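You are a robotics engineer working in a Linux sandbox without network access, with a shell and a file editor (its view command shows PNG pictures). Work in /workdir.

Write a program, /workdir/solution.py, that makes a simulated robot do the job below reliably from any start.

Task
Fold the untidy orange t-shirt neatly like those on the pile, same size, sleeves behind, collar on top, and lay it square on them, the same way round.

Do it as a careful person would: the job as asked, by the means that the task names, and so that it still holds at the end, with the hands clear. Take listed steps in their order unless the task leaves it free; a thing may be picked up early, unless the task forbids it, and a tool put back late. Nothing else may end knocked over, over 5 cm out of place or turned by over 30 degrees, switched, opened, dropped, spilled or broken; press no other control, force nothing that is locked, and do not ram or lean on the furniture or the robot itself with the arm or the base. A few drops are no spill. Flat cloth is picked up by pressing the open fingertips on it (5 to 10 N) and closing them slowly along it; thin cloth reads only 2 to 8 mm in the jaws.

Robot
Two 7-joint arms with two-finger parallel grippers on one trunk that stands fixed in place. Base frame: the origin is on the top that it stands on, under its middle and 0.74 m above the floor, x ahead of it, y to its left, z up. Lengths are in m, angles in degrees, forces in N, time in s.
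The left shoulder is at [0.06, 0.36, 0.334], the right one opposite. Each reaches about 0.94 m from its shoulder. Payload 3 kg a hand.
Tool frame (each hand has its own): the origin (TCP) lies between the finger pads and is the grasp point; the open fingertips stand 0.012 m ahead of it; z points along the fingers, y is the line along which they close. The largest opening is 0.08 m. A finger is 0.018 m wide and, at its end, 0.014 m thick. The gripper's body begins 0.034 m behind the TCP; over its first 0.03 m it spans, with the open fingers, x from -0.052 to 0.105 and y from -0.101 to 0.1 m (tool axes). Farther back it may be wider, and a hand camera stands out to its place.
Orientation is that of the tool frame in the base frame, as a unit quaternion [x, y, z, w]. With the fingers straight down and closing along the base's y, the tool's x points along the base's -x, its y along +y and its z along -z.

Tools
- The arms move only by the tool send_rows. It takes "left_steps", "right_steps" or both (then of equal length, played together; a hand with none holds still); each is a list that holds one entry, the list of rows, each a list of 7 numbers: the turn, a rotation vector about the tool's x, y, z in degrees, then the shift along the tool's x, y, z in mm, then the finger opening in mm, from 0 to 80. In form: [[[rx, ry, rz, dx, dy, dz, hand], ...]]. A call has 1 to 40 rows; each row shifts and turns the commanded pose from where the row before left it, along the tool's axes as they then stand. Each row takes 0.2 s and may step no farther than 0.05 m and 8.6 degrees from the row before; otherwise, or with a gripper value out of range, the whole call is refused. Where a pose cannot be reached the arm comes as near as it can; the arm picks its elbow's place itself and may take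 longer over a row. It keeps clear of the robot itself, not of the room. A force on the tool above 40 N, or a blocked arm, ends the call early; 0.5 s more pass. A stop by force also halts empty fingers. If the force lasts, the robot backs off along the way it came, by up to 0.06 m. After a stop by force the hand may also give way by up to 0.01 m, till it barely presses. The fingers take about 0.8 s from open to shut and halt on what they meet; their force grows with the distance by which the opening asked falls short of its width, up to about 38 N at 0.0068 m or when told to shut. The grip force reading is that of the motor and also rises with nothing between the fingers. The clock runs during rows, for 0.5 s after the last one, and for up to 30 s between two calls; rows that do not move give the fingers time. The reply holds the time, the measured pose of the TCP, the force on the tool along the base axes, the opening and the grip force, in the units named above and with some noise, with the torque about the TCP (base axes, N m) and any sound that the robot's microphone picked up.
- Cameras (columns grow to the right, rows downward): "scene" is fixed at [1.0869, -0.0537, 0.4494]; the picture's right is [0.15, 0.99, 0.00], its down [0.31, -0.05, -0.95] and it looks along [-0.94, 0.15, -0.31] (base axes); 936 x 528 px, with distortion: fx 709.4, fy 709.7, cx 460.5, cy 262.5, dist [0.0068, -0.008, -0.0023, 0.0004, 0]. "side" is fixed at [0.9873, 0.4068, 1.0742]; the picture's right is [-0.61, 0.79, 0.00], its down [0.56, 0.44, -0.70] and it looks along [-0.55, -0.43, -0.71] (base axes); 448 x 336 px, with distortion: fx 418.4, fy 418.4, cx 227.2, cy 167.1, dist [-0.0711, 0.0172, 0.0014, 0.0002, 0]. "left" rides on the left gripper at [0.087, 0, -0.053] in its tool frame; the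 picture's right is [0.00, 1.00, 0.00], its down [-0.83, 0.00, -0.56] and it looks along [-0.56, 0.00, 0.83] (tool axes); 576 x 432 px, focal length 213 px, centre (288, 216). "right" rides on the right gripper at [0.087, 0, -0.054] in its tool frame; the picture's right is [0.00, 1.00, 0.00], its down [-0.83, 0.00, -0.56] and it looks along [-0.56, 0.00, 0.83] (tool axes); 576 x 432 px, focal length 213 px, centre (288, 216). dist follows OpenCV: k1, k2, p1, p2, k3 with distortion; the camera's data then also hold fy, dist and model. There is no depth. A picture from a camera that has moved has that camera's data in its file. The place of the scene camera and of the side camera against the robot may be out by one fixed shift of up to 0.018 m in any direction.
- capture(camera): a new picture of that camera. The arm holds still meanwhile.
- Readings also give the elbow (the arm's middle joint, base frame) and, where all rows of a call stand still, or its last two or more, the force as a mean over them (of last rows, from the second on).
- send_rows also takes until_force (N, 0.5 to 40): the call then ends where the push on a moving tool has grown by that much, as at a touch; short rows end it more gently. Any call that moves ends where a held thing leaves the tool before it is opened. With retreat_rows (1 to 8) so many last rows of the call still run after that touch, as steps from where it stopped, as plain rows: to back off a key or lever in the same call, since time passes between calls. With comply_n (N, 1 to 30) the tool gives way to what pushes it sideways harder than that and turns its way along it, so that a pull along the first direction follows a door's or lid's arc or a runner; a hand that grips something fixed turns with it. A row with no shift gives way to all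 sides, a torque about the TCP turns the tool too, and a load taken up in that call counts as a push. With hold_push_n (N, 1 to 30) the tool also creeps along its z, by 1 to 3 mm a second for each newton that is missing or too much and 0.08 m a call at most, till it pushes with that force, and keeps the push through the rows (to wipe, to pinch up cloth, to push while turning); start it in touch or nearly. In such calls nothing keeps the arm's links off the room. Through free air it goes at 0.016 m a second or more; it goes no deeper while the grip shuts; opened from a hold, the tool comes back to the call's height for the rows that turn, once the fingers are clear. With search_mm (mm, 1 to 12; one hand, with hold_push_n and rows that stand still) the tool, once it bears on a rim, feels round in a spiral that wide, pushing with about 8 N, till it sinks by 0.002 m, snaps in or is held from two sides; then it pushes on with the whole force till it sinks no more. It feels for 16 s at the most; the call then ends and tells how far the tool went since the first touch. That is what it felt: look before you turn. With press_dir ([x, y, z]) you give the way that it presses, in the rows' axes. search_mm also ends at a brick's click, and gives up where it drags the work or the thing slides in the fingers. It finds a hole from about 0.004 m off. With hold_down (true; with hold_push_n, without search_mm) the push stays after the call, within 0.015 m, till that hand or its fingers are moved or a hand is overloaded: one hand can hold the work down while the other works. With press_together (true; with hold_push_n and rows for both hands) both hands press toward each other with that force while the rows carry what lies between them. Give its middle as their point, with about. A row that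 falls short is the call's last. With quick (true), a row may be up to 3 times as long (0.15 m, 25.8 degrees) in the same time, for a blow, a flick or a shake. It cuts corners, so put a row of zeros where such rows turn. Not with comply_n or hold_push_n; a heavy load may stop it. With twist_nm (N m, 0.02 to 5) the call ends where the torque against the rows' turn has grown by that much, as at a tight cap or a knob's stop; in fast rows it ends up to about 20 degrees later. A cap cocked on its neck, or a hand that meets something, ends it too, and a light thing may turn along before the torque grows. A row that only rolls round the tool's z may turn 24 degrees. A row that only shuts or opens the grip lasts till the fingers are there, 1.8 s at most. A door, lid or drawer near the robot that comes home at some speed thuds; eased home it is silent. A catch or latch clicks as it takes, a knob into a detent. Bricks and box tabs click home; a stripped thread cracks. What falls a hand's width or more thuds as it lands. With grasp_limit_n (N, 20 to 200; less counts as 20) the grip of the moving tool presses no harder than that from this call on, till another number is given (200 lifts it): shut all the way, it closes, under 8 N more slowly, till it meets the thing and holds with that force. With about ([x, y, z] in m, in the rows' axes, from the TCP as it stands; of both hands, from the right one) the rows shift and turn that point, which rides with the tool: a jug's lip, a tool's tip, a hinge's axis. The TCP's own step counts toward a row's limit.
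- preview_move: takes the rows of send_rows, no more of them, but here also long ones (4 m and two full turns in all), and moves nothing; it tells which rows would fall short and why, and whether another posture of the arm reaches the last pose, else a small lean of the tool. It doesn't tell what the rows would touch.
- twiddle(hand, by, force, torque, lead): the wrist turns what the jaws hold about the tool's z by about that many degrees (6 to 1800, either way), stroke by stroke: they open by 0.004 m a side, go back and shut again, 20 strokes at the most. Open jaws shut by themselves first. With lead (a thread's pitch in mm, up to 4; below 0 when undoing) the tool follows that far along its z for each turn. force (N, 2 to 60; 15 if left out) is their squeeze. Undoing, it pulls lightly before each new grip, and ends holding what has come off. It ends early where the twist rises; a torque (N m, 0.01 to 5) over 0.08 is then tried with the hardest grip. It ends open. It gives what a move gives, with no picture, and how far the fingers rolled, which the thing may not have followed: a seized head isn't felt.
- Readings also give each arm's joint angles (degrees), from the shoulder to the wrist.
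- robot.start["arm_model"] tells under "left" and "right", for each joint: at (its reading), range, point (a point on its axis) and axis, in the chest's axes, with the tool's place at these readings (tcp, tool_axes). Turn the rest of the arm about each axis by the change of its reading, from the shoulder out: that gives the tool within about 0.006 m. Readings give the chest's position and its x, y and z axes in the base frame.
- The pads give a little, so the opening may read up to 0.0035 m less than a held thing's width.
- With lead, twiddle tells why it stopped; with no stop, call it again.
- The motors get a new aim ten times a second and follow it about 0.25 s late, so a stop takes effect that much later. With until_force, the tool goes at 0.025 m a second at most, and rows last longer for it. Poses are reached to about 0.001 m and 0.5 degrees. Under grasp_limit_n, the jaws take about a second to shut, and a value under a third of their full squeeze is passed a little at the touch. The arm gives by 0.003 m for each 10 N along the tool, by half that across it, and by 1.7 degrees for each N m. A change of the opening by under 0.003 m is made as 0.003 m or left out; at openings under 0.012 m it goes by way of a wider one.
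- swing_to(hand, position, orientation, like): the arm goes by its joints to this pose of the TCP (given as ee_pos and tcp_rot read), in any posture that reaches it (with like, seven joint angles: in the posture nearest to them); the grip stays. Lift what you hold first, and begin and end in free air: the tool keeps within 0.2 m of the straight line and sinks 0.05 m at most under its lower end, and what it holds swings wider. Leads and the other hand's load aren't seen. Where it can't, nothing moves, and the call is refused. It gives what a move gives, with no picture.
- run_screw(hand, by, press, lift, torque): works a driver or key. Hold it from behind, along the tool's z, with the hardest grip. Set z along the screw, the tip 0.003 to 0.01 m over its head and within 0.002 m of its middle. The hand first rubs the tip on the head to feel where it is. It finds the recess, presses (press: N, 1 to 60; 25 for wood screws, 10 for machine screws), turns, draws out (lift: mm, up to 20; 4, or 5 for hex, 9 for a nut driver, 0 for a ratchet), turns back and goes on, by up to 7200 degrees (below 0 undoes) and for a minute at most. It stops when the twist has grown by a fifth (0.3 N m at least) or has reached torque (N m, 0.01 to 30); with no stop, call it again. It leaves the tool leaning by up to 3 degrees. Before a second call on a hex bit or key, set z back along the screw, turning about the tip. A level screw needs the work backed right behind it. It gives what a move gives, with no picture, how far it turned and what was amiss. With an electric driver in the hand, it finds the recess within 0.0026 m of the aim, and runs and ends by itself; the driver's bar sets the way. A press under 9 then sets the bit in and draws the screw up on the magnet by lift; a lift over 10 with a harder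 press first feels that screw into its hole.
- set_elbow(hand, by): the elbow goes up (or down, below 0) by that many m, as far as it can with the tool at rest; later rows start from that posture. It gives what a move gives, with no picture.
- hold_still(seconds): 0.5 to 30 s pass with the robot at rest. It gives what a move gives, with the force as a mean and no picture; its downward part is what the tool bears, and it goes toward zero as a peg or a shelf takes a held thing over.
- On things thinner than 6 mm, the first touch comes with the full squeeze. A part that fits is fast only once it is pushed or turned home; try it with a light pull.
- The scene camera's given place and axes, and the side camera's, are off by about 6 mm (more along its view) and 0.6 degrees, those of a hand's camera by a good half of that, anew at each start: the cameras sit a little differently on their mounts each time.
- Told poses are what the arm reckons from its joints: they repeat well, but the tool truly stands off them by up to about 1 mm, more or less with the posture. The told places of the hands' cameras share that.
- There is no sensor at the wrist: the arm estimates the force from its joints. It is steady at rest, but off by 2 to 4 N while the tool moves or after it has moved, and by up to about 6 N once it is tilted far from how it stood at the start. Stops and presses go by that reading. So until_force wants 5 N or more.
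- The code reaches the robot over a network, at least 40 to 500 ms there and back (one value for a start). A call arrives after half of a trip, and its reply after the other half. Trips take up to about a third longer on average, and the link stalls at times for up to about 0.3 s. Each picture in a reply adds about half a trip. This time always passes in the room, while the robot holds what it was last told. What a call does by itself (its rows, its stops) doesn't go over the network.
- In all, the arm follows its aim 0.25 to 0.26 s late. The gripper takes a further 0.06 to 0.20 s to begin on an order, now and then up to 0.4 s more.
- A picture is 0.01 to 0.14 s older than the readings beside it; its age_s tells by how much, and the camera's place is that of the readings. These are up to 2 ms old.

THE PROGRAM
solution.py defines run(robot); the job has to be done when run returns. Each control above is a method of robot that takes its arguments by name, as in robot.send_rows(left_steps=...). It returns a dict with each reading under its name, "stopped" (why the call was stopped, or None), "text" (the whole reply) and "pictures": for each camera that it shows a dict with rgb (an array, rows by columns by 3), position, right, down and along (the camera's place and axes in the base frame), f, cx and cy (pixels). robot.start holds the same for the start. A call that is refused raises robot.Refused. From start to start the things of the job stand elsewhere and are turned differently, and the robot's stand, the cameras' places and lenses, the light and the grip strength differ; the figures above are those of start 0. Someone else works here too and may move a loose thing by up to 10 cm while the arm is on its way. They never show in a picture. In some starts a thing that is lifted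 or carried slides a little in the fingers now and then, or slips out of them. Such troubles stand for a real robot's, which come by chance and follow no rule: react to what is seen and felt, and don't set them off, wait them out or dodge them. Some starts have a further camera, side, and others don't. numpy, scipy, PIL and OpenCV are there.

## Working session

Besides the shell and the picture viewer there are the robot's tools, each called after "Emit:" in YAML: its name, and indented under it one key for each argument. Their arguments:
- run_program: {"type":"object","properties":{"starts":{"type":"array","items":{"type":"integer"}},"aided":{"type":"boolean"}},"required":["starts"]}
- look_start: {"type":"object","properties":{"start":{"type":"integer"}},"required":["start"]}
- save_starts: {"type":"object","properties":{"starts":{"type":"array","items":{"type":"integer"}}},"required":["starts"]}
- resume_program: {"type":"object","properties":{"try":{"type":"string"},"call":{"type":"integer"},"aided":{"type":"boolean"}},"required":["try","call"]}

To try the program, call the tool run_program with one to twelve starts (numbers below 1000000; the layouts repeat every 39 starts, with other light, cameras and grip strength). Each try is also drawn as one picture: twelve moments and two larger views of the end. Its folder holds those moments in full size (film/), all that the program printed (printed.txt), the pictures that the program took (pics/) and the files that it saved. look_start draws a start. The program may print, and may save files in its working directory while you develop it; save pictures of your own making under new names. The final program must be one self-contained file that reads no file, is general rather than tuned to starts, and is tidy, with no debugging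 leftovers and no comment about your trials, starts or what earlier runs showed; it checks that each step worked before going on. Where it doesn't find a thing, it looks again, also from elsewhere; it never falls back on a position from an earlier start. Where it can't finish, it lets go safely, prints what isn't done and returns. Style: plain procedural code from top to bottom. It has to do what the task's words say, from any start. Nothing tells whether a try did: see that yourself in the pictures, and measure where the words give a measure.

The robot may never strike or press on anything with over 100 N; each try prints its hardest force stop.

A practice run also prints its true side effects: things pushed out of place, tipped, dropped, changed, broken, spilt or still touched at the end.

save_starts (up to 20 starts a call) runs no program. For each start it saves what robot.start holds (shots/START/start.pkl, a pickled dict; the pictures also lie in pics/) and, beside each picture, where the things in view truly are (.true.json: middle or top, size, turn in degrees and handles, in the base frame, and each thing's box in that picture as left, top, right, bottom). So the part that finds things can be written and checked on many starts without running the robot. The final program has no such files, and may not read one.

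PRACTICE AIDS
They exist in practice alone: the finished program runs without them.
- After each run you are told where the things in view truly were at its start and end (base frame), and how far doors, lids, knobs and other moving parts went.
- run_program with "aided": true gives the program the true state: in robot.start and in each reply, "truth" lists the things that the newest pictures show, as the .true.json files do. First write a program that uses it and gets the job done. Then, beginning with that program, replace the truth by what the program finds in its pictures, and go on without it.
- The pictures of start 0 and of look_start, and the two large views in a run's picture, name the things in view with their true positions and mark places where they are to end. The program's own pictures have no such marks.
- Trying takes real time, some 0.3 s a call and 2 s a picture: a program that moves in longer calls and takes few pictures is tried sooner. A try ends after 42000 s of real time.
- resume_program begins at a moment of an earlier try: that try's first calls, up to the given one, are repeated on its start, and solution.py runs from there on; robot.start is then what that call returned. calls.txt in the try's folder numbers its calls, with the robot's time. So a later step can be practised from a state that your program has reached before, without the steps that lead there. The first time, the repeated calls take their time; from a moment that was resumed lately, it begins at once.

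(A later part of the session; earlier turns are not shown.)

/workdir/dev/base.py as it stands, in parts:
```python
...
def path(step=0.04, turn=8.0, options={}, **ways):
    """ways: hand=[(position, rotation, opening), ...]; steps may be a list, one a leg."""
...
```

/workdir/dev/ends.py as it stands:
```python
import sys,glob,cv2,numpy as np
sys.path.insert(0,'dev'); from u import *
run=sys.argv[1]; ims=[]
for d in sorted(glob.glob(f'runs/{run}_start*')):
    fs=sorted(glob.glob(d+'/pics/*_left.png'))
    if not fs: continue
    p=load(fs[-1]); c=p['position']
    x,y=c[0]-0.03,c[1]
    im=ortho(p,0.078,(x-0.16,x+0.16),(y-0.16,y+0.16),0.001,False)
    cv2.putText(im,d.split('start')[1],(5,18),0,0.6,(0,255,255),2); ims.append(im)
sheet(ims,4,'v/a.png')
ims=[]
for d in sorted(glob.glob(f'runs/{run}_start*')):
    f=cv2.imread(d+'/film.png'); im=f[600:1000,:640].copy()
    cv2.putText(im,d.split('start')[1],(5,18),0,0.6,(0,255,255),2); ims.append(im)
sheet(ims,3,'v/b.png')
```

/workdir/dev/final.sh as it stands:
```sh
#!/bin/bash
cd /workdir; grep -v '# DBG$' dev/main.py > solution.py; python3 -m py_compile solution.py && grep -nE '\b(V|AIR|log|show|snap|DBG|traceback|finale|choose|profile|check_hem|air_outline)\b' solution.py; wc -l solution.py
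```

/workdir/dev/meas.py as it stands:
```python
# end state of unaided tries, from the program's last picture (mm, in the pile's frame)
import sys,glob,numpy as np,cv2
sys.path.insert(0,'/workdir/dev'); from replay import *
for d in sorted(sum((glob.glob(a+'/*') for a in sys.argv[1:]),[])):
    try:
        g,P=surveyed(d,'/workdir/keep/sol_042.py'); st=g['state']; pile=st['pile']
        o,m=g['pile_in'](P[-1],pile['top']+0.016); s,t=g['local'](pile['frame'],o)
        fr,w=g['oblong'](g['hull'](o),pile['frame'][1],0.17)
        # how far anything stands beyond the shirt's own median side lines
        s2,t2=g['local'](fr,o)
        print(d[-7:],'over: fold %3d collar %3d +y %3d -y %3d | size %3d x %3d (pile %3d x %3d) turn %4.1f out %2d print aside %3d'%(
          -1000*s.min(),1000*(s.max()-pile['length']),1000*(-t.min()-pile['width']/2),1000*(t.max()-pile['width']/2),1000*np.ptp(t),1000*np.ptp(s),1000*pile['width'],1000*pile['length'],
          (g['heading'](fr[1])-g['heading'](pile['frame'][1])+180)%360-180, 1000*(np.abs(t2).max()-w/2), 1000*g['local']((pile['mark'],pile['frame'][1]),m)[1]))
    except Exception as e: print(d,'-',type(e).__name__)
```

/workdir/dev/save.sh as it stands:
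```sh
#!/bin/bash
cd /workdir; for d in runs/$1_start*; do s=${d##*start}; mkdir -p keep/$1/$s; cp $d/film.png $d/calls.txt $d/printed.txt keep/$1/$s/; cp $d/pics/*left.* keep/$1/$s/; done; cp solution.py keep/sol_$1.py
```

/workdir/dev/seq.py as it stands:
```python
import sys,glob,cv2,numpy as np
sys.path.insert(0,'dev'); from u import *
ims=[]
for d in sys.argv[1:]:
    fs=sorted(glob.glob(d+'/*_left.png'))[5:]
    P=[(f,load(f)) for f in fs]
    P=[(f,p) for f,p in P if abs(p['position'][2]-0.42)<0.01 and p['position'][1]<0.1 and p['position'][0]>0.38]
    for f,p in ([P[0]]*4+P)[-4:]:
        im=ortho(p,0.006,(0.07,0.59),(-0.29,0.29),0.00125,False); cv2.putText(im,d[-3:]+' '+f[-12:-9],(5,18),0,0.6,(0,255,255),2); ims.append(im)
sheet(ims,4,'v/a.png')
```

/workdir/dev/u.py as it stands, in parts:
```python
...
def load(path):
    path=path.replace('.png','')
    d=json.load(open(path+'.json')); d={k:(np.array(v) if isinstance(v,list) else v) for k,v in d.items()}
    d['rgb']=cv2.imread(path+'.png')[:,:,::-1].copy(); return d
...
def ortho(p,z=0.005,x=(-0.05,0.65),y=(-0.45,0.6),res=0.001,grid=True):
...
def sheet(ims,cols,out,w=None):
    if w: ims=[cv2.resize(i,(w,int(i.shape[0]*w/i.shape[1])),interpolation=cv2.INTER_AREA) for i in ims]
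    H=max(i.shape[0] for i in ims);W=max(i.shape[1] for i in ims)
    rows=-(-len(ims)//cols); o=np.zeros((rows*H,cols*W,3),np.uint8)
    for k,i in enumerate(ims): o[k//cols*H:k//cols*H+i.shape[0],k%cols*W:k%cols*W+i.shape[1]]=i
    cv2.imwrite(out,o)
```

View /workdir/v/a.png

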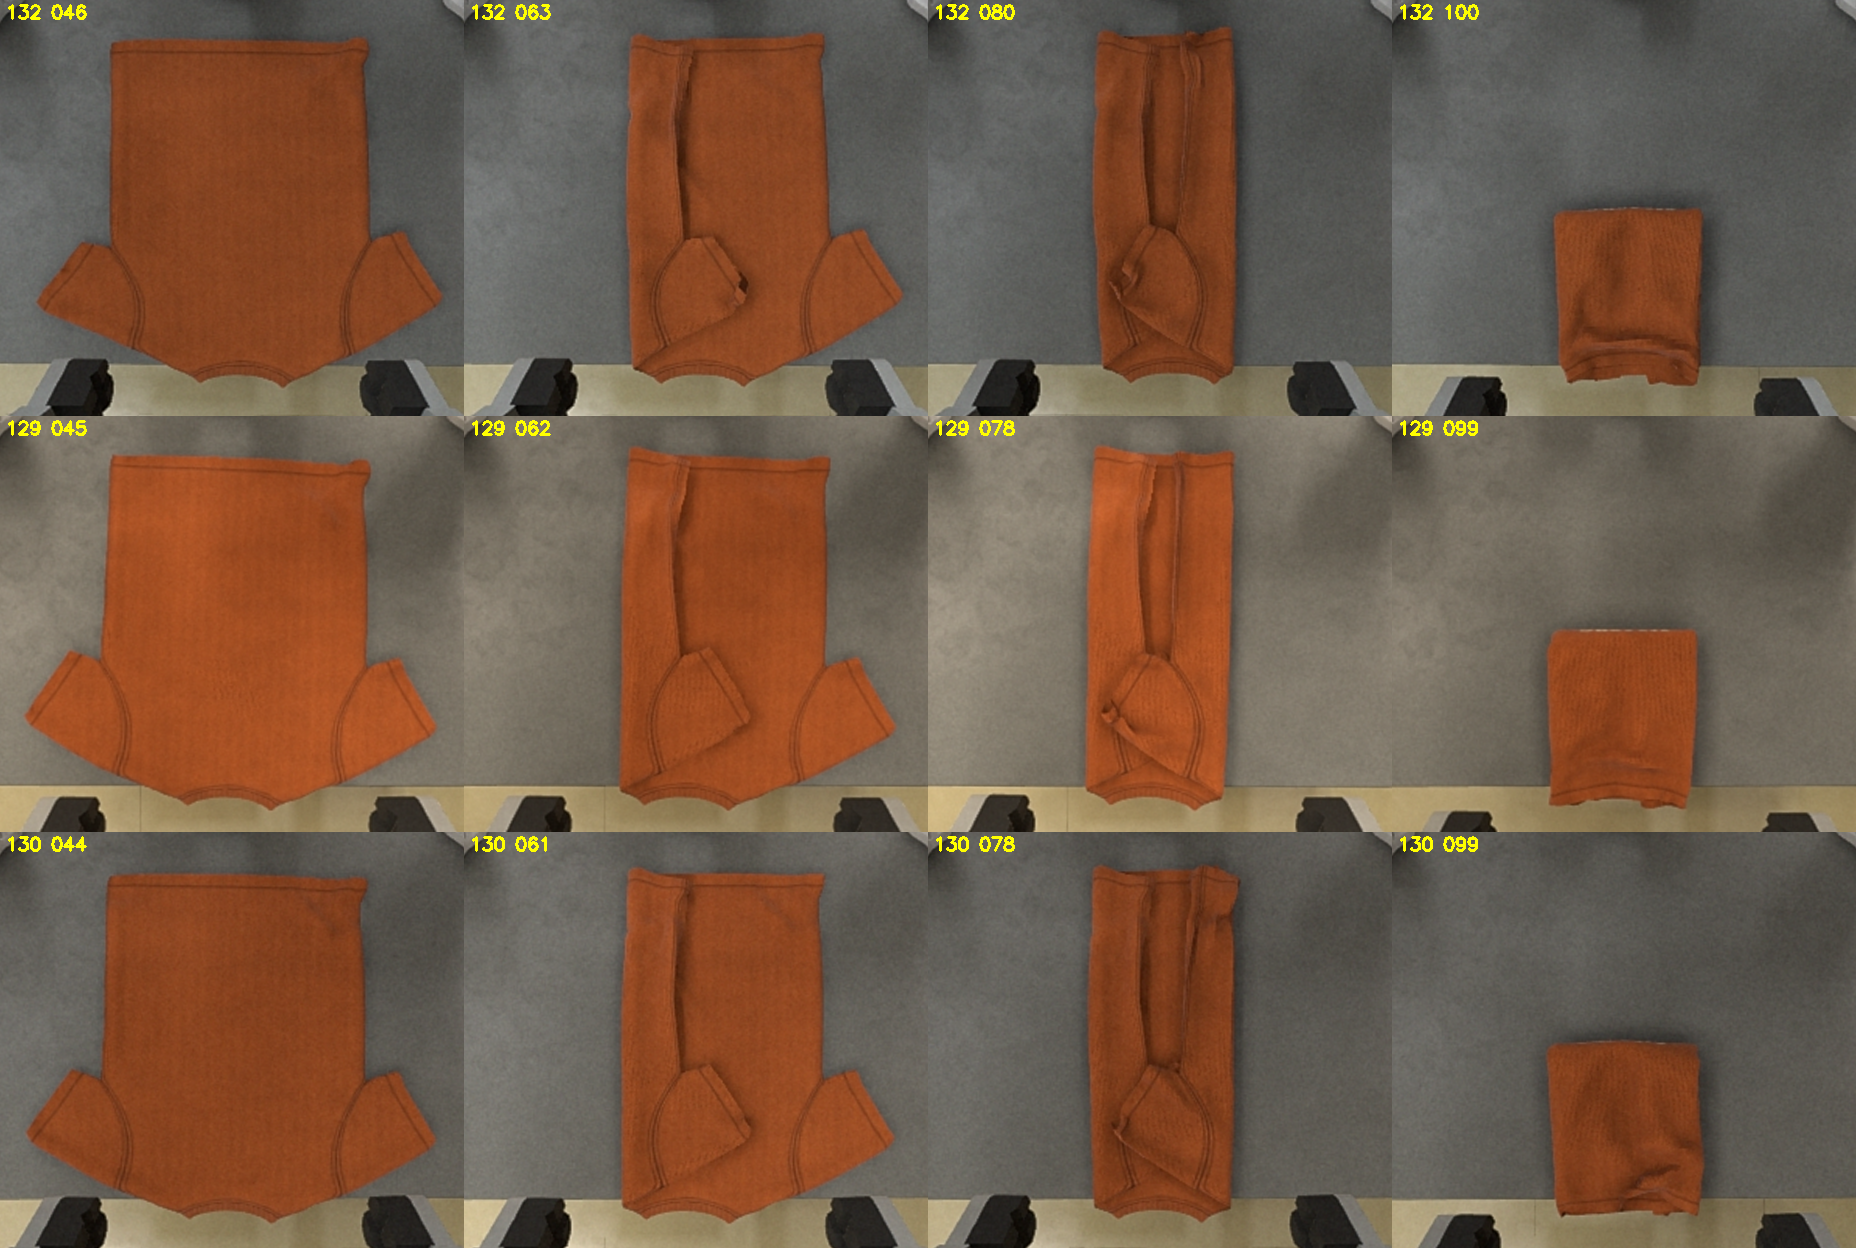

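```bash
cd /workdir; cat > /tmp/q.py <<'E'
import sys,cv2
sys.path.insert(0,'dev'); from u import *
ims=[]
for f in ['runs/044_start132/s08__left.png','runs/044_start132/s09__left.png']:
    p=load(f); ims.append(ortho(p,0.075,(0.17,0.48),(0.28,0.59),0.0005,False))
sheet(ims,2,'v/a.png')
E
python3 /tmp/q.py
```

```text
(no output)
```

View /workdir/v/a.png

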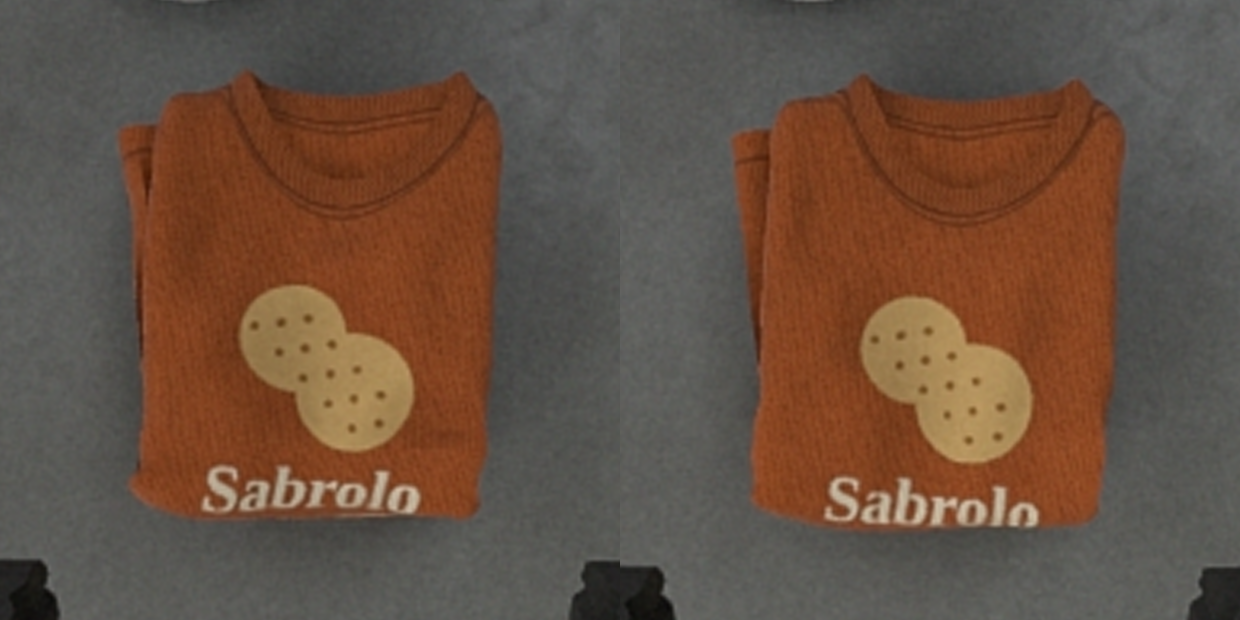

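```bash
cd /workdir; dev/final.sh; cp solution.py keep/sol_045.py; cp dev/main.py keep/main_045.py; diff keep/sol_042.py solution.py
```

```text
711 solution.py
19a20
> HEM = np.array([0.115, 0.007])    # the flat shirt's hem is to lie here, where both arms reach round the robot's post
468,469c469
<     post = np.array([0.05, 0.01])
<     lane = post, unit([0.44, state["lane"]] - post)
---
>     lane = HEM, unit([0.44, state["lane"]] - HEM)
473c473
<         middle = at(lane, (x - post[0]) / lane[1][0], 0), way_at(heading(lane[1]) + yaw)
---
>         middle = at(lane, (x - HEM[0]) / lane[1][0], 0), way_at(heading(lane[1]) + yaw)
560,561c560,561
<                    for up, lean in ((0.04, 0), (0.04, 15), (0.06, 15), (0.06, 28), (0.08, 28), (0.1, 28))]
<         done = pinch(choices, {near: way_at(a - sign * (90 + turn)), far: -across}, attempt < 3)
---
>                    for up, lean in ((0.04, 0), (0.055, 0), (0.07, 0), (0.075, 15), (0.085, 28), (0.11, 28))]
>         done = pinch(choices[attempt:], {near: way_at(a - sign * (90 + turn)), far: -across}, attempt < 3)
```

Emit:
run_program:
  starts: [168,169,170,171,172,173,174,175,176,177,178,179]

```text
start 168: the program ran to its end; ended at 215 s after 103 calls; force stops 0; side effects: none; picture: runs/045_start168/film.png
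truly, at the start (base frame, m): orange t-shirt middle [0.293, -0.032, 0.006], its own corners (two of the hem, then the upper outer ends) [[0.268, -0.089, 0.013], [0.231, 0.231, 0.013], [0.271, -0.051, 0.017], [0.374, -0.049, 0.021]], the middle of its top edge [0.232, -0.209, 0.002], 61% lying open; folded orange t-shirt middle [0.323, 0.432, 0.052], turned 90.0 degrees; folded orange t-shirt middle [0.31, 0.433, 0.031], turned 91.0 degrees; folded orange t-shirt middle [0.319, 0.43, 0.01], turned 89.0 degrees
truly, at the end (base frame, m): orange t-shirt middle [0.339, 0.43, 0.074], its own corners (two of the hem, then the upper outer ends) [[0.238, 0.387, 0.074], [0.225, 0.458, 0.068], [0.312, 0.376, 0.071], [0.314, 0.489, 0.079]], the middle of its top edge [0.227, 0.425, 0.069], 27% lying open; folded orange t-shirt middle [0.323, 0.432, 0.052], turned 90.0 degrees; folded orange t-shirt middle [0.31, 0.433, 0.031], turned 91.0 degrees; folded orange t-shirt middle [0.319, 0.43, 0.01], turned 89.0 degrees
The shirt lies folded on the pile.

start 169: the program ran to its end; ended at 190 s after 104 calls; force stops 0; side effects: none; picture: runs/045_start169/film.png
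truly, at the start (base frame, m): orange t-shirt middle [0.221, -0.02, 0.006], its own corners (two of the hem, then the upper outer ends) [[0.176, -0.062, 0.013], [0.268, 0.246, 0.013], [0.194, -0.028, 0.017], [0.288, -0.067, 0.021]], the middle of its top edge [0.095, -0.158, 0.002], 60% lying open; folded orange t-shirt middle [0.323, 0.432, 0.052], turned 90.0 degrees; folded orange t-shirt middle [0.31, 0.433, 0.031], turned 91.0 degrees; folded orange t-shirt middle [0.319, 0.43, 0.01], turned 89.0 degrees
truly, at the end (base frame, m): orange t-shirt middle [0.334, 0.436, 0.074], its own corners (two of the hem, then the upper outer ends) [[0.23, 0.391, 0.07], [0.225, 0.477, 0.071], [0.311, 0.382, 0.071], [0.31, 0.487, 0.076]], the middle of its top edge [0.221, 0.44, 0.07], 27% lying open; folded orange t-shirt middle [0.323, 0.432, 0.052], turned 90.0 degrees; folded orange t-shirt middle [0.31, 0.433, 0.031], turned 91.0 degrees; folded orange t-shirt middle [0.319, 0.43, 0.01], turned 89.0 degrees
The shirt lies folded on the pile.

start 170: the program ran to its end; ended at 196 s after 104 calls; force stops 0; side effects: none; picture: runs/045_start170/film.png
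truly, at the start (base frame, m): orange t-shirt middle [0.312, -0.024, 0.006], its own corners (two of the hem, then the upper outer ends) [[0.279, -0.076, 0.013], [0.291, 0.245, 0.013], [0.288, -0.039, 0.017], [0.389, -0.053, 0.021]], the middle of its top edge [0.225, -0.189, 0.002], 60% lying open; folded orange t-shirt middle [0.323, 0.432, 0.052], turned 90.0 degrees; folded orange t-shirt middle [0.31, 0.433, 0.031], turned 91.0 degrees; folded orange t-shirt middle [0.319, 0.43, 0.01], turned 89.0 degrees
truly, at the end (base frame, m): orange t-shirt middle [0.33, 0.43, 0.073], its own corners (two of the hem, then the upper outer ends) [[0.232, 0.38, 0.072], [0.22, 0.466, 0.067], [0.291, 0.371, 0.072], [0.297, 0.477, 0.075]], the middle of its top edge [0.218, 0.421, 0.066], 28% lying open; folded orange t-shirt middle [0.323, 0.432, 0.052], turned 90.0 degrees; folded orange t-shirt middle [0.31, 0.433, 0.031], turned 91.0 degrees; folded orange t-shirt middle [0.319, 0.43, 0.01], turned 89.0 degrees
The shirt lies folded on the pile.

start 171: the program ran to its end; ended at 209 s after 103 calls; force stops 0; side effects: none; picture: runs/045_start171/film.png
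truly, at the start (base frame, m): orange t-shirt middle [0.281, -0.043, 0.006], its own corners (two of the hem, then the upper outer ends) [[0.267, -0.103, 0.013], [0.174, 0.205, 0.013], [0.263, -0.065, 0.017], [0.363, -0.046, 0.021]], the middle of its top edge [0.252, -0.228, 0.002], 60% lying open; folded orange t-shirt middle [0.323, 0.432, 0.052], turned 90.0 degrees; folded orange t-shirt middle [0.31, 0.433, 0.031], turned 91.0 degrees; folded orange t-shirt middle [0.319, 0.43, 0.01], turned 89.0 degrees
truly, at the end (base frame, m): orange t-shirt middle [0.33, 0.432, 0.073], its own corners (two of the hem, then the upper outer ends) [[0.233, 0.374, 0.071], [0.23, 0.443, 0.071], [0.283, 0.391, 0.07], [0.308, 0.478, 0.075]], the middle of its top edge [0.216, 0.42, 0.065], 28% lying open; folded orange t-shirt middle [0.323, 0.432, 0.052], turned 90.0 degrees; folded orange t-shirt middle [0.31, 0.433, 0.031], turned 91.0 degrees; folded orange t-shirt middle [0.319, 0.43, 0.01], turned 89.0 degrees
The shirt lies folded on the pile.

start 172: the program ran to its end; ended at 210 s after 103 calls; force stops 0; side effects: none; picture: runs/045_start172/film.png
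truly, at the start (base frame, m): orange t-shirt middle [0.239, 0.05, 0.006], its own corners (two of the hem, then the upper outer ends) [[0.203, -0.001, 0.013], [0.232, 0.32, 0.013], [0.214, 0.036, 0.017], [0.315, 0.017, 0.021]], the middle of its top edge [0.144, -0.111, 0.002], 60% lying open; folded orange t-shirt middle [0.273, 0.482, 0.052], turned 90.0 degrees; folded orange t-shirt middle [0.26, 0.483, 0.031], turned 91.0 degrees; folded orange t-shirt middle [0.269, 0.48, 0.01], turned 89.0 degrees
truly, at the end (base frame, m): orange t-shirt middle [0.291, 0.483, 0.073], its own corners (two of the hem, then the upper outer ends) [[0.196, 0.444, 0.07], [0.19, 0.527, 0.069], [0.261, 0.433, 0.074], [0.255, 0.532, 0.076]], the middle of its top edge [0.175, 0.472, 0.064], 27% lying open; folded orange t-shirt middle [0.273, 0.482, 0.052], turned 90.0 degrees; folded orange t-shirt middle [0.26, 0.483, 0.031], turned 91.0 degrees; folded orange t-shirt middle [0.269, 0.48, 0.01], turned 89.0 degrees
The shirt lies folded on the pile.

start 173: the program ran to its end; ended at 201 s after 103 calls; force stops 0; side effects: none; picture: runs/045_start173/film.png
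truly, at the start (base frame, m): orange t-shirt middle [0.252, -0.033, 0.006], its own corners (two of the hem, then the upper outer ends) [[0.235, -0.093, 0.013], [0.155, 0.219, 0.013], [0.233, -0.054, 0.017], [0.334, -0.039, 0.021]], the middle of its top edge [0.215, -0.217, 0.002], 60% lying open; folded orange t-shirt middle [0.323, 0.432, 0.052], turned 90.0 degrees; folded orange t-shirt middle [0.31, 0.433, 0.031], turned 91.0 degrees; folded orange t-shirt middle [0.319, 0.43, 0.01], turned 89.0 degrees
truly, at the end (base frame, m): orange t-shirt middle [0.335, 0.431, 0.074], its own corners (two of the hem, then the upper outer ends) [[0.234, 0.395, 0.071], [0.228, 0.465, 0.072], [0.308, 0.378, 0.071], [0.316, 0.479, 0.075]], the middle of its top edge [0.221, 0.427, 0.068], 27% lying open; folded orange t-shirt middle [0.323, 0.432, 0.052], turned 90.0 degrees; folded orange t-shirt middle [0.31, 0.433, 0.031], turned 91.0 degrees; folded orange t-shirt middle [0.319, 0.43, 0.01], turned 89.0 degrees
The shirt lies folded on the pile.

start 174: the program ran to its end; ended at 232 s after 104 calls; force stops 0; side effects: none; picture: runs/045_start174/film.png
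truly, at the start (base frame, m): orange t-shirt middle [0.305, -0.117, 0.006], its own corners (two of the hem, then the upper outer ends) [[0.292, -0.178, 0.013], [0.187, 0.126, 0.013], [0.287, -0.14, 0.017], [0.387, -0.117, 0.021]], the middle of its top edge [0.283, -0.303, 0.002], 60% lying open
truly, at the end (base frame, m): orange t-shirt middle [0.33, 0.33, 0.074], its own corners (two of the hem, then the upper outer ends) [[0.235, 0.288, 0.072], [0.229, 0.371, 0.071], [0.285, 0.288, 0.071], [0.294, 0.381, 0.076]], the middle of its top edge [0.222, 0.312, 0.065], 28% lying open; folded orange t-shirt middle [0.323, 0.332, 0.052], turned 90.0 degrees; folded orange t-shirt middle [0.31, 0.333, 0.031], turned 91.0 degrees; folded orange t-shirt middle [0.319, 0.33, 0.01], turned 89.0 degrees
The shirt lies folded on the pile.

start 175: the program ran to its end; ended at 205 s after 103 calls; force stops 0; side effects: none; picture: runs/045_start175/film.png
truly, at the start (base frame, m): orange t-shirt middle [0.266, 0.005, 0.006], its own corners (two of the hem, then the upper outer ends) [[0.224, -0.041, 0.013], [0.291, 0.274, 0.013], [0.239, -0.006, 0.017], [0.337, -0.037, 0.021]], the middle of its top edge [0.152, -0.144, 0.002], 60% lying open; folded orange t-shirt middle [0.323, 0.432, 0.052], turned 90.0 degrees; folded orange t-shirt middle [0.31, 0.433, 0.031], turned 91.0 degrees; folded orange t-shirt middle [0.319, 0.43, 0.01], turned 89.0 degrees
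truly, at the end (base frame, m): orange t-shirt middle [0.332, 0.436, 0.073], its own corners (two of the hem, then the upper outer ends) [[0.233, 0.392, 0.075], [0.229, 0.473, 0.069], [0.301, 0.387, 0.071], [0.299, 0.491, 0.076]], the middle of its top edge [0.219, 0.436, 0.064], 28% lying open; folded orange t-shirt middle [0.323, 0.432, 0.052], turned 90.0 degrees; folded orange t-shirt middle [0.31, 0.433, 0.031], turned 91.0 degrees; folded orange t-shirt middle [0.319, 0.43, 0.01], turned 89.0 degrees
The shirt lies folded on the pile.

start 176: the program ran to its end; ended at 191 s after 103 calls; force stops 0; side effects: none; picture: runs/045_start176/film.png
truly, at the start (base frame, m): orange t-shirt middle [0.23, -0.005, 0.006], its own corners (two of the hem, then the upper outer ends) [[0.196, -0.056, 0.013], [0.214, 0.265, 0.013], [0.206, -0.019, 0.017], [0.307, -0.035, 0.021]], the middle of its top edge [0.14, -0.168, 0.002], 60% lying open; folded orange t-shirt middle [0.323, 0.432, 0.052], turned 90.0 degrees; folded orange t-shirt middle [0.31, 0.433, 0.031], turned 91.0 degrees; folded orange t-shirt middle [0.319, 0.43, 0.01], turned 89.0 degrees
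truly, at the end (base frame, m): orange t-shirt middle [0.33, 0.439, 0.073], its own corners (two of the hem, then the upper outer ends) [[0.227, 0.395, 0.07], [0.223, 0.491, 0.068], [0.298, 0.389, 0.071], [0.298, 0.479, 0.075]], the middle of its top edge [0.219, 0.442, 0.064], 28% lying open; folded orange t-shirt middle [0.323, 0.432, 0.052], turned 90.0 degrees; folded orange t-shirt middle [0.31, 0.433, 0.031], turned 91.0 degrees; folded orange t-shirt middle [0.319, 0.43, 0.01], turned 89.0 degrees
The shirt lies folded on the pile.

start 177: the program ran to its end; ended at 199 s after 105 calls; force stops 0; side effects: none; picture: runs/045_start177/film.png
truly, at the start (base frame, m): orange t-shirt middle [0.225, 0.024, 0.006], its own corners (two of the hem, then the upper outer ends) [[0.222, -0.038, 0.013], [0.073, 0.247, 0.013], [0.211, -0.001, 0.017], [0.306, 0.037, 0.021]], the middle of its top edge [0.231, -0.163, 0.002], 60% lying open; folded orange t-shirt middle [0.273, 0.482, 0.052], turned 90.0 degrees; folded orange t-shirt middle [0.26, 0.483, 0.031], turned 91.0 degrees; folded orange t-shirt middle [0.269, 0.48, 0.01], turned 89.0 degrees
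truly, at the end (base frame, m): orange t-shirt middle [0.29, 0.489, 0.073], its own corners (two of the hem, then the upper outer ends) [[0.195, 0.399, 0.064], [0.196, 0.535, 0.067], [0.251, 0.447, 0.067], [0.251, 0.536, 0.078]], the middle of its top edge [0.174, 0.502, 0.064], 29% lying open; folded orange t-shirt middle [0.273, 0.482, 0.052], turned 90.0 degrees; folded orange t-shirt middle [0.26, 0.483, 0.031], turned 91.0 degrees; folded orange t-shirt middle [0.269, 0.48, 0.01], turned 89.0 degrees
The shirt lies folded on the pile.

start 178: the program ran to its end; ended at 227 s after 103 calls; force stops 0; side effects: none; picture: runs/045_start178/film.png
truly, at the start (base frame, m): orange t-shirt middle [0.275, -0.073, 0.006], its own corners (two of the hem, then the upper outer ends) [[0.265, -0.134, 0.013], [0.148, 0.166, 0.013], [0.258, -0.096, 0.017], [0.357, -0.069, 0.021]], the middle of its top edge [0.261, -0.26, 0.002], 60% lying open; folded orange t-shirt middle [0.323, 0.382, 0.052], turned 90.0 degrees; folded orange t-shirt middle [0.31, 0.383, 0.031], turned 91.0 degrees; folded orange t-shirt middle [0.319, 0.38, 0.01], turned 89.0 degrees
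truly, at the end (base frame, m): orange t-shirt middle [0.325, 0.386, 0.074], its own corners (two of the hem, then the upper outer ends) [[0.227, 0.329, 0.073], [0.237, 0.412, 0.069], [0.282, 0.344, 0.075], [0.296, 0.429, 0.076]], the middle of its top edge [0.21, 0.385, 0.063], 29% lying open; folded orange t-shirt middle [0.323, 0.382, 0.052], turned 90.0 degrees; folded orange t-shirt middle [0.31, 0.383, 0.031], turned 91.0 degrees; folded orange t-shirt middle [0.319, 0.38, 0.01], turned 89.0 degrees
The shirt lies folded on the pile.

start 179: the program ran to its end; ended at 193 s after 103 calls; force stops 0; side effects: none; picture: runs/045_start179/film.png
truly, at the start (base frame, m): orange t-shirt middle [0.275, -0.041, 0.006], its own corners (two of the hem, then the upper outer ends) [[0.23, -0.084, 0.013], [0.319, 0.225, 0.013], [0.248, -0.05, 0.017], [0.343, -0.088, 0.021]], the middle of its top edge [0.151, -0.181, 0.002], 60% lying open; folded orange t-shirt middle [0.323, 0.432, 0.052], turned 90.0 degrees; folded orange t-shirt middle [0.31, 0.433, 0.031], turned 91.0 degrees; folded orange t-shirt middle [0.319, 0.43, 0.01], turned 89.0 degrees
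truly, at the end (base frame, m): orange t-shirt middle [0.336, 0.431, 0.073], its own corners (two of the hem, then the upper outer ends) [[0.236, 0.383, 0.068], [0.232, 0.45, 0.074], [0.306, 0.379, 0.071], [0.315, 0.498, 0.076]], the middle of its top edge [0.22, 0.422, 0.064], 27% lying open; folded orange t-shirt middle [0.323, 0.432, 0.052], turned 90.0 degrees; folded orange t-shirt middle [0.31, 0.433, 0.031], turned 91.0 degrees; folded orange t-shirt middle [0.319, 0.43, 0.01], turned 89.0 degrees
The shirt lies folded on the pile.
```

```bash
cd /workdir; dev/save.sh 045; python3 dev/ends.py 045; python3 dev/meas.py keep/045; cat keep/045/*/printed.txt
```

```text
045/168 over: fold  10 collar   4 +y   2 -y   5 | size 185 x 229 (pile 177 x 214) turn  3.5 out  1 print aside  -6
045/169 over: fold   5 collar   9 +y   8 -y   3 | size 190 x 229 (pile 178 x 214) turn  3.0 out  5 print aside  -9
045/170 over: fold   6 collar  14 +y   0 -y  10 | size 189 x 236 (pile 178 x 215) turn  1.8 out  4 print aside  -4
045/171 over: fold   7 collar  12 +y   4 -y   6 | size 187 x 234 (pile 177 x 213) turn  2.5 out  2 print aside  -5
045/172 over: fold  16 collar   2 +y   4 -y   8 | size 190 x 237 (pile 178 x 217) turn  1.8 out  2 print aside  -3
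045/173 over: fold   7 collar   8 +y   1 -y   3 | size 182 x 231 (pile 178 x 214) turn -0.2 out  1 print aside  -3
045/174 over: fold   9 collar   8 +y   2 -y  15 | size 197 x 232 (pile 179 x 214) turn  6.5 out 12 print aside   3
045/175 over: fold   9 collar   6 +y  13 -y   3 | size 195 x 231 (pile 178 x 215) turn  2.0 out  7 print aside  -7
045/176 over: fold   4 collar   5 +y  15 -y   0 | size 194 x 225 (pile 178 x 214) turn  1.8 out  7 print aside  -7
045/177 over: fold  16 collar   4 +y  20 -y  10 | size 211 x 237 (pile 179 x 217) turn -0.2 out  7 print aside  -9
045/178 over: fold   0 collar  11 +y  13 -y   0 | size 192 x 227 (pile 178 x 215) turn  0.5 out  5 print aside  -8
045/179 over: fold   9 collar  10 +y  -1 -y   9 | size 185 x 233 (pile 178 x 214) turn  4.2 out  5 print aside   0
The shirt lies folded on the pile.
The shirt lies folded on the pile.
The shirt lies folded on the pile.
The shirt lies folded on the pile.
The shirt lies folded on the pile.
The shirt lies folded on the pile.
The shirt lies folded on the pile.
The shirt lies folded on the pile.
The shirt lies folded on the pile.
The shirt lies folded on the pile.
The shirt lies folded on the pile.
The shirt lies folded on the pile.
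```

View /workdir/v/a.png

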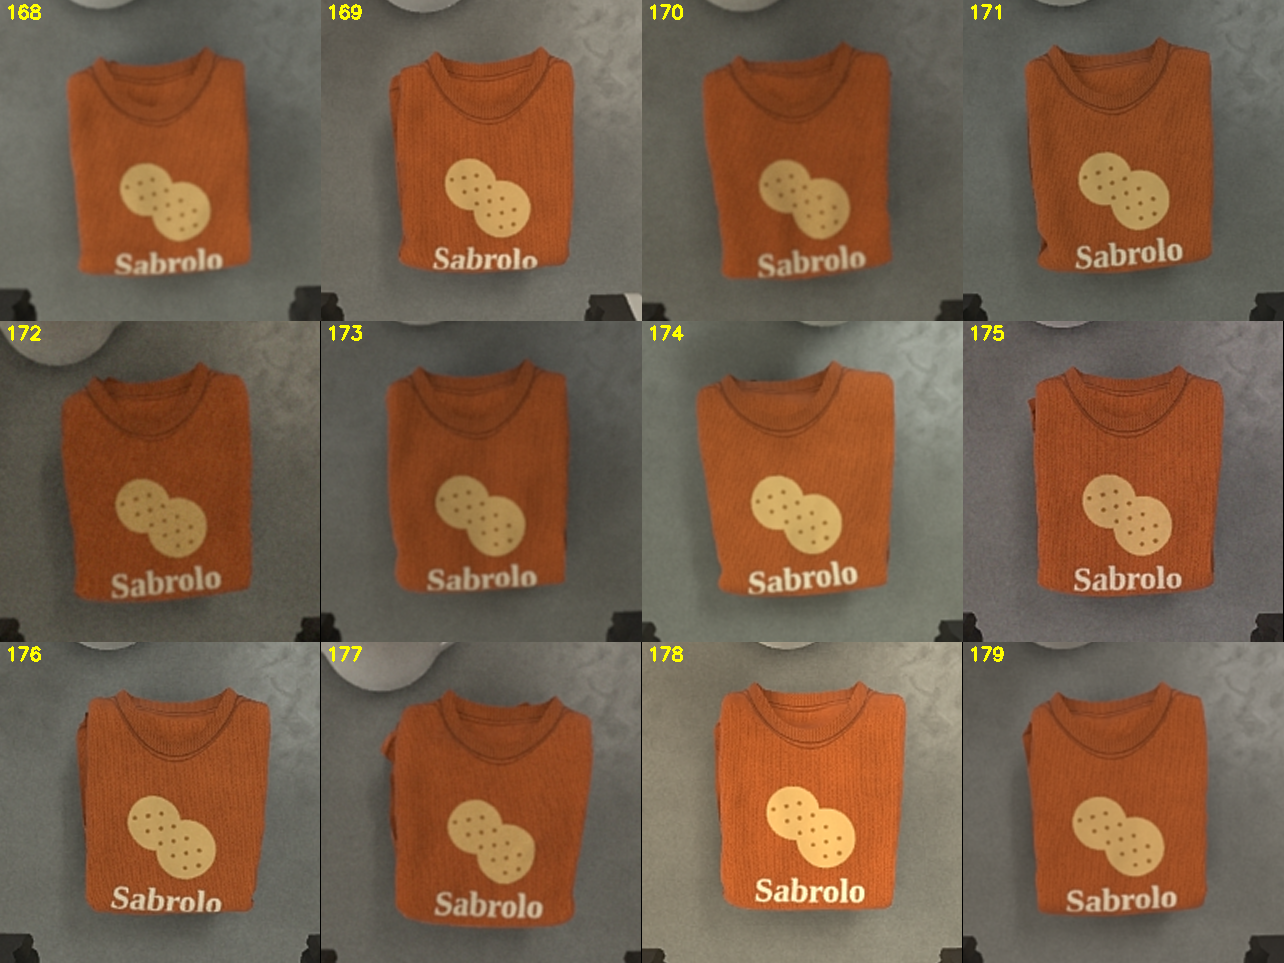

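```bash
cd /workdir; python3 dev/seq.py keep/045/177 keep/045/174 keep/045/172 keep/045/176; cp v/a.png v/c.png; cat keep/045/177/calls.txt | sed -n 60,106p | cut -c1-200
```

```text
60 103.8 s send_rows
61 107.2 s send_rows
62 107.4 s preview_move
63 110.9 s send_rows
64 111.0 s capture
65 114.2 s swing_to
66 116.5 s swing_to
67 116.6 s preview_move
68 118.2 s send_rows
69 118.4 s capture
70 119.8 s send_rows
71 121.2 s send_rows
72 123.5 s send_rows
73 125.2 s send_rows
74 128.5 s send_rows
75 132.0 s send_rows
76 132.2 s preview_move
77 135.6 s send_rows
78 135.8 s capture
79 136.2 s preview_move
80 139.8 s send_rows
81 139.9 s capture
82 143.8 s swing_to
83 146.4 s swing_to
84 146.5 s preview_move
85 147.9 s send_rows
86 148.0 s capture
87 149.2 s send_rows
88 150.6 s send_rows
89 152.1 s send_rows
90 153.5 s send_rows
91 159.8 s send_rows
92 164.2 s send_rows
93 167.2 s send_rows
94 169.7 s send_rows
95 172.9 s send_rows
96 181.6 s send_rows
97 190.2 s send_rows
98 191.7 s send_rows
99 192.7 s send_rows
100 192.8 s preview_move
101 196.0 s send_rows
102 196.2 s capture
103 196.4 s preview_move
104 198.6 s send_rows
105 198.8 s capture
```

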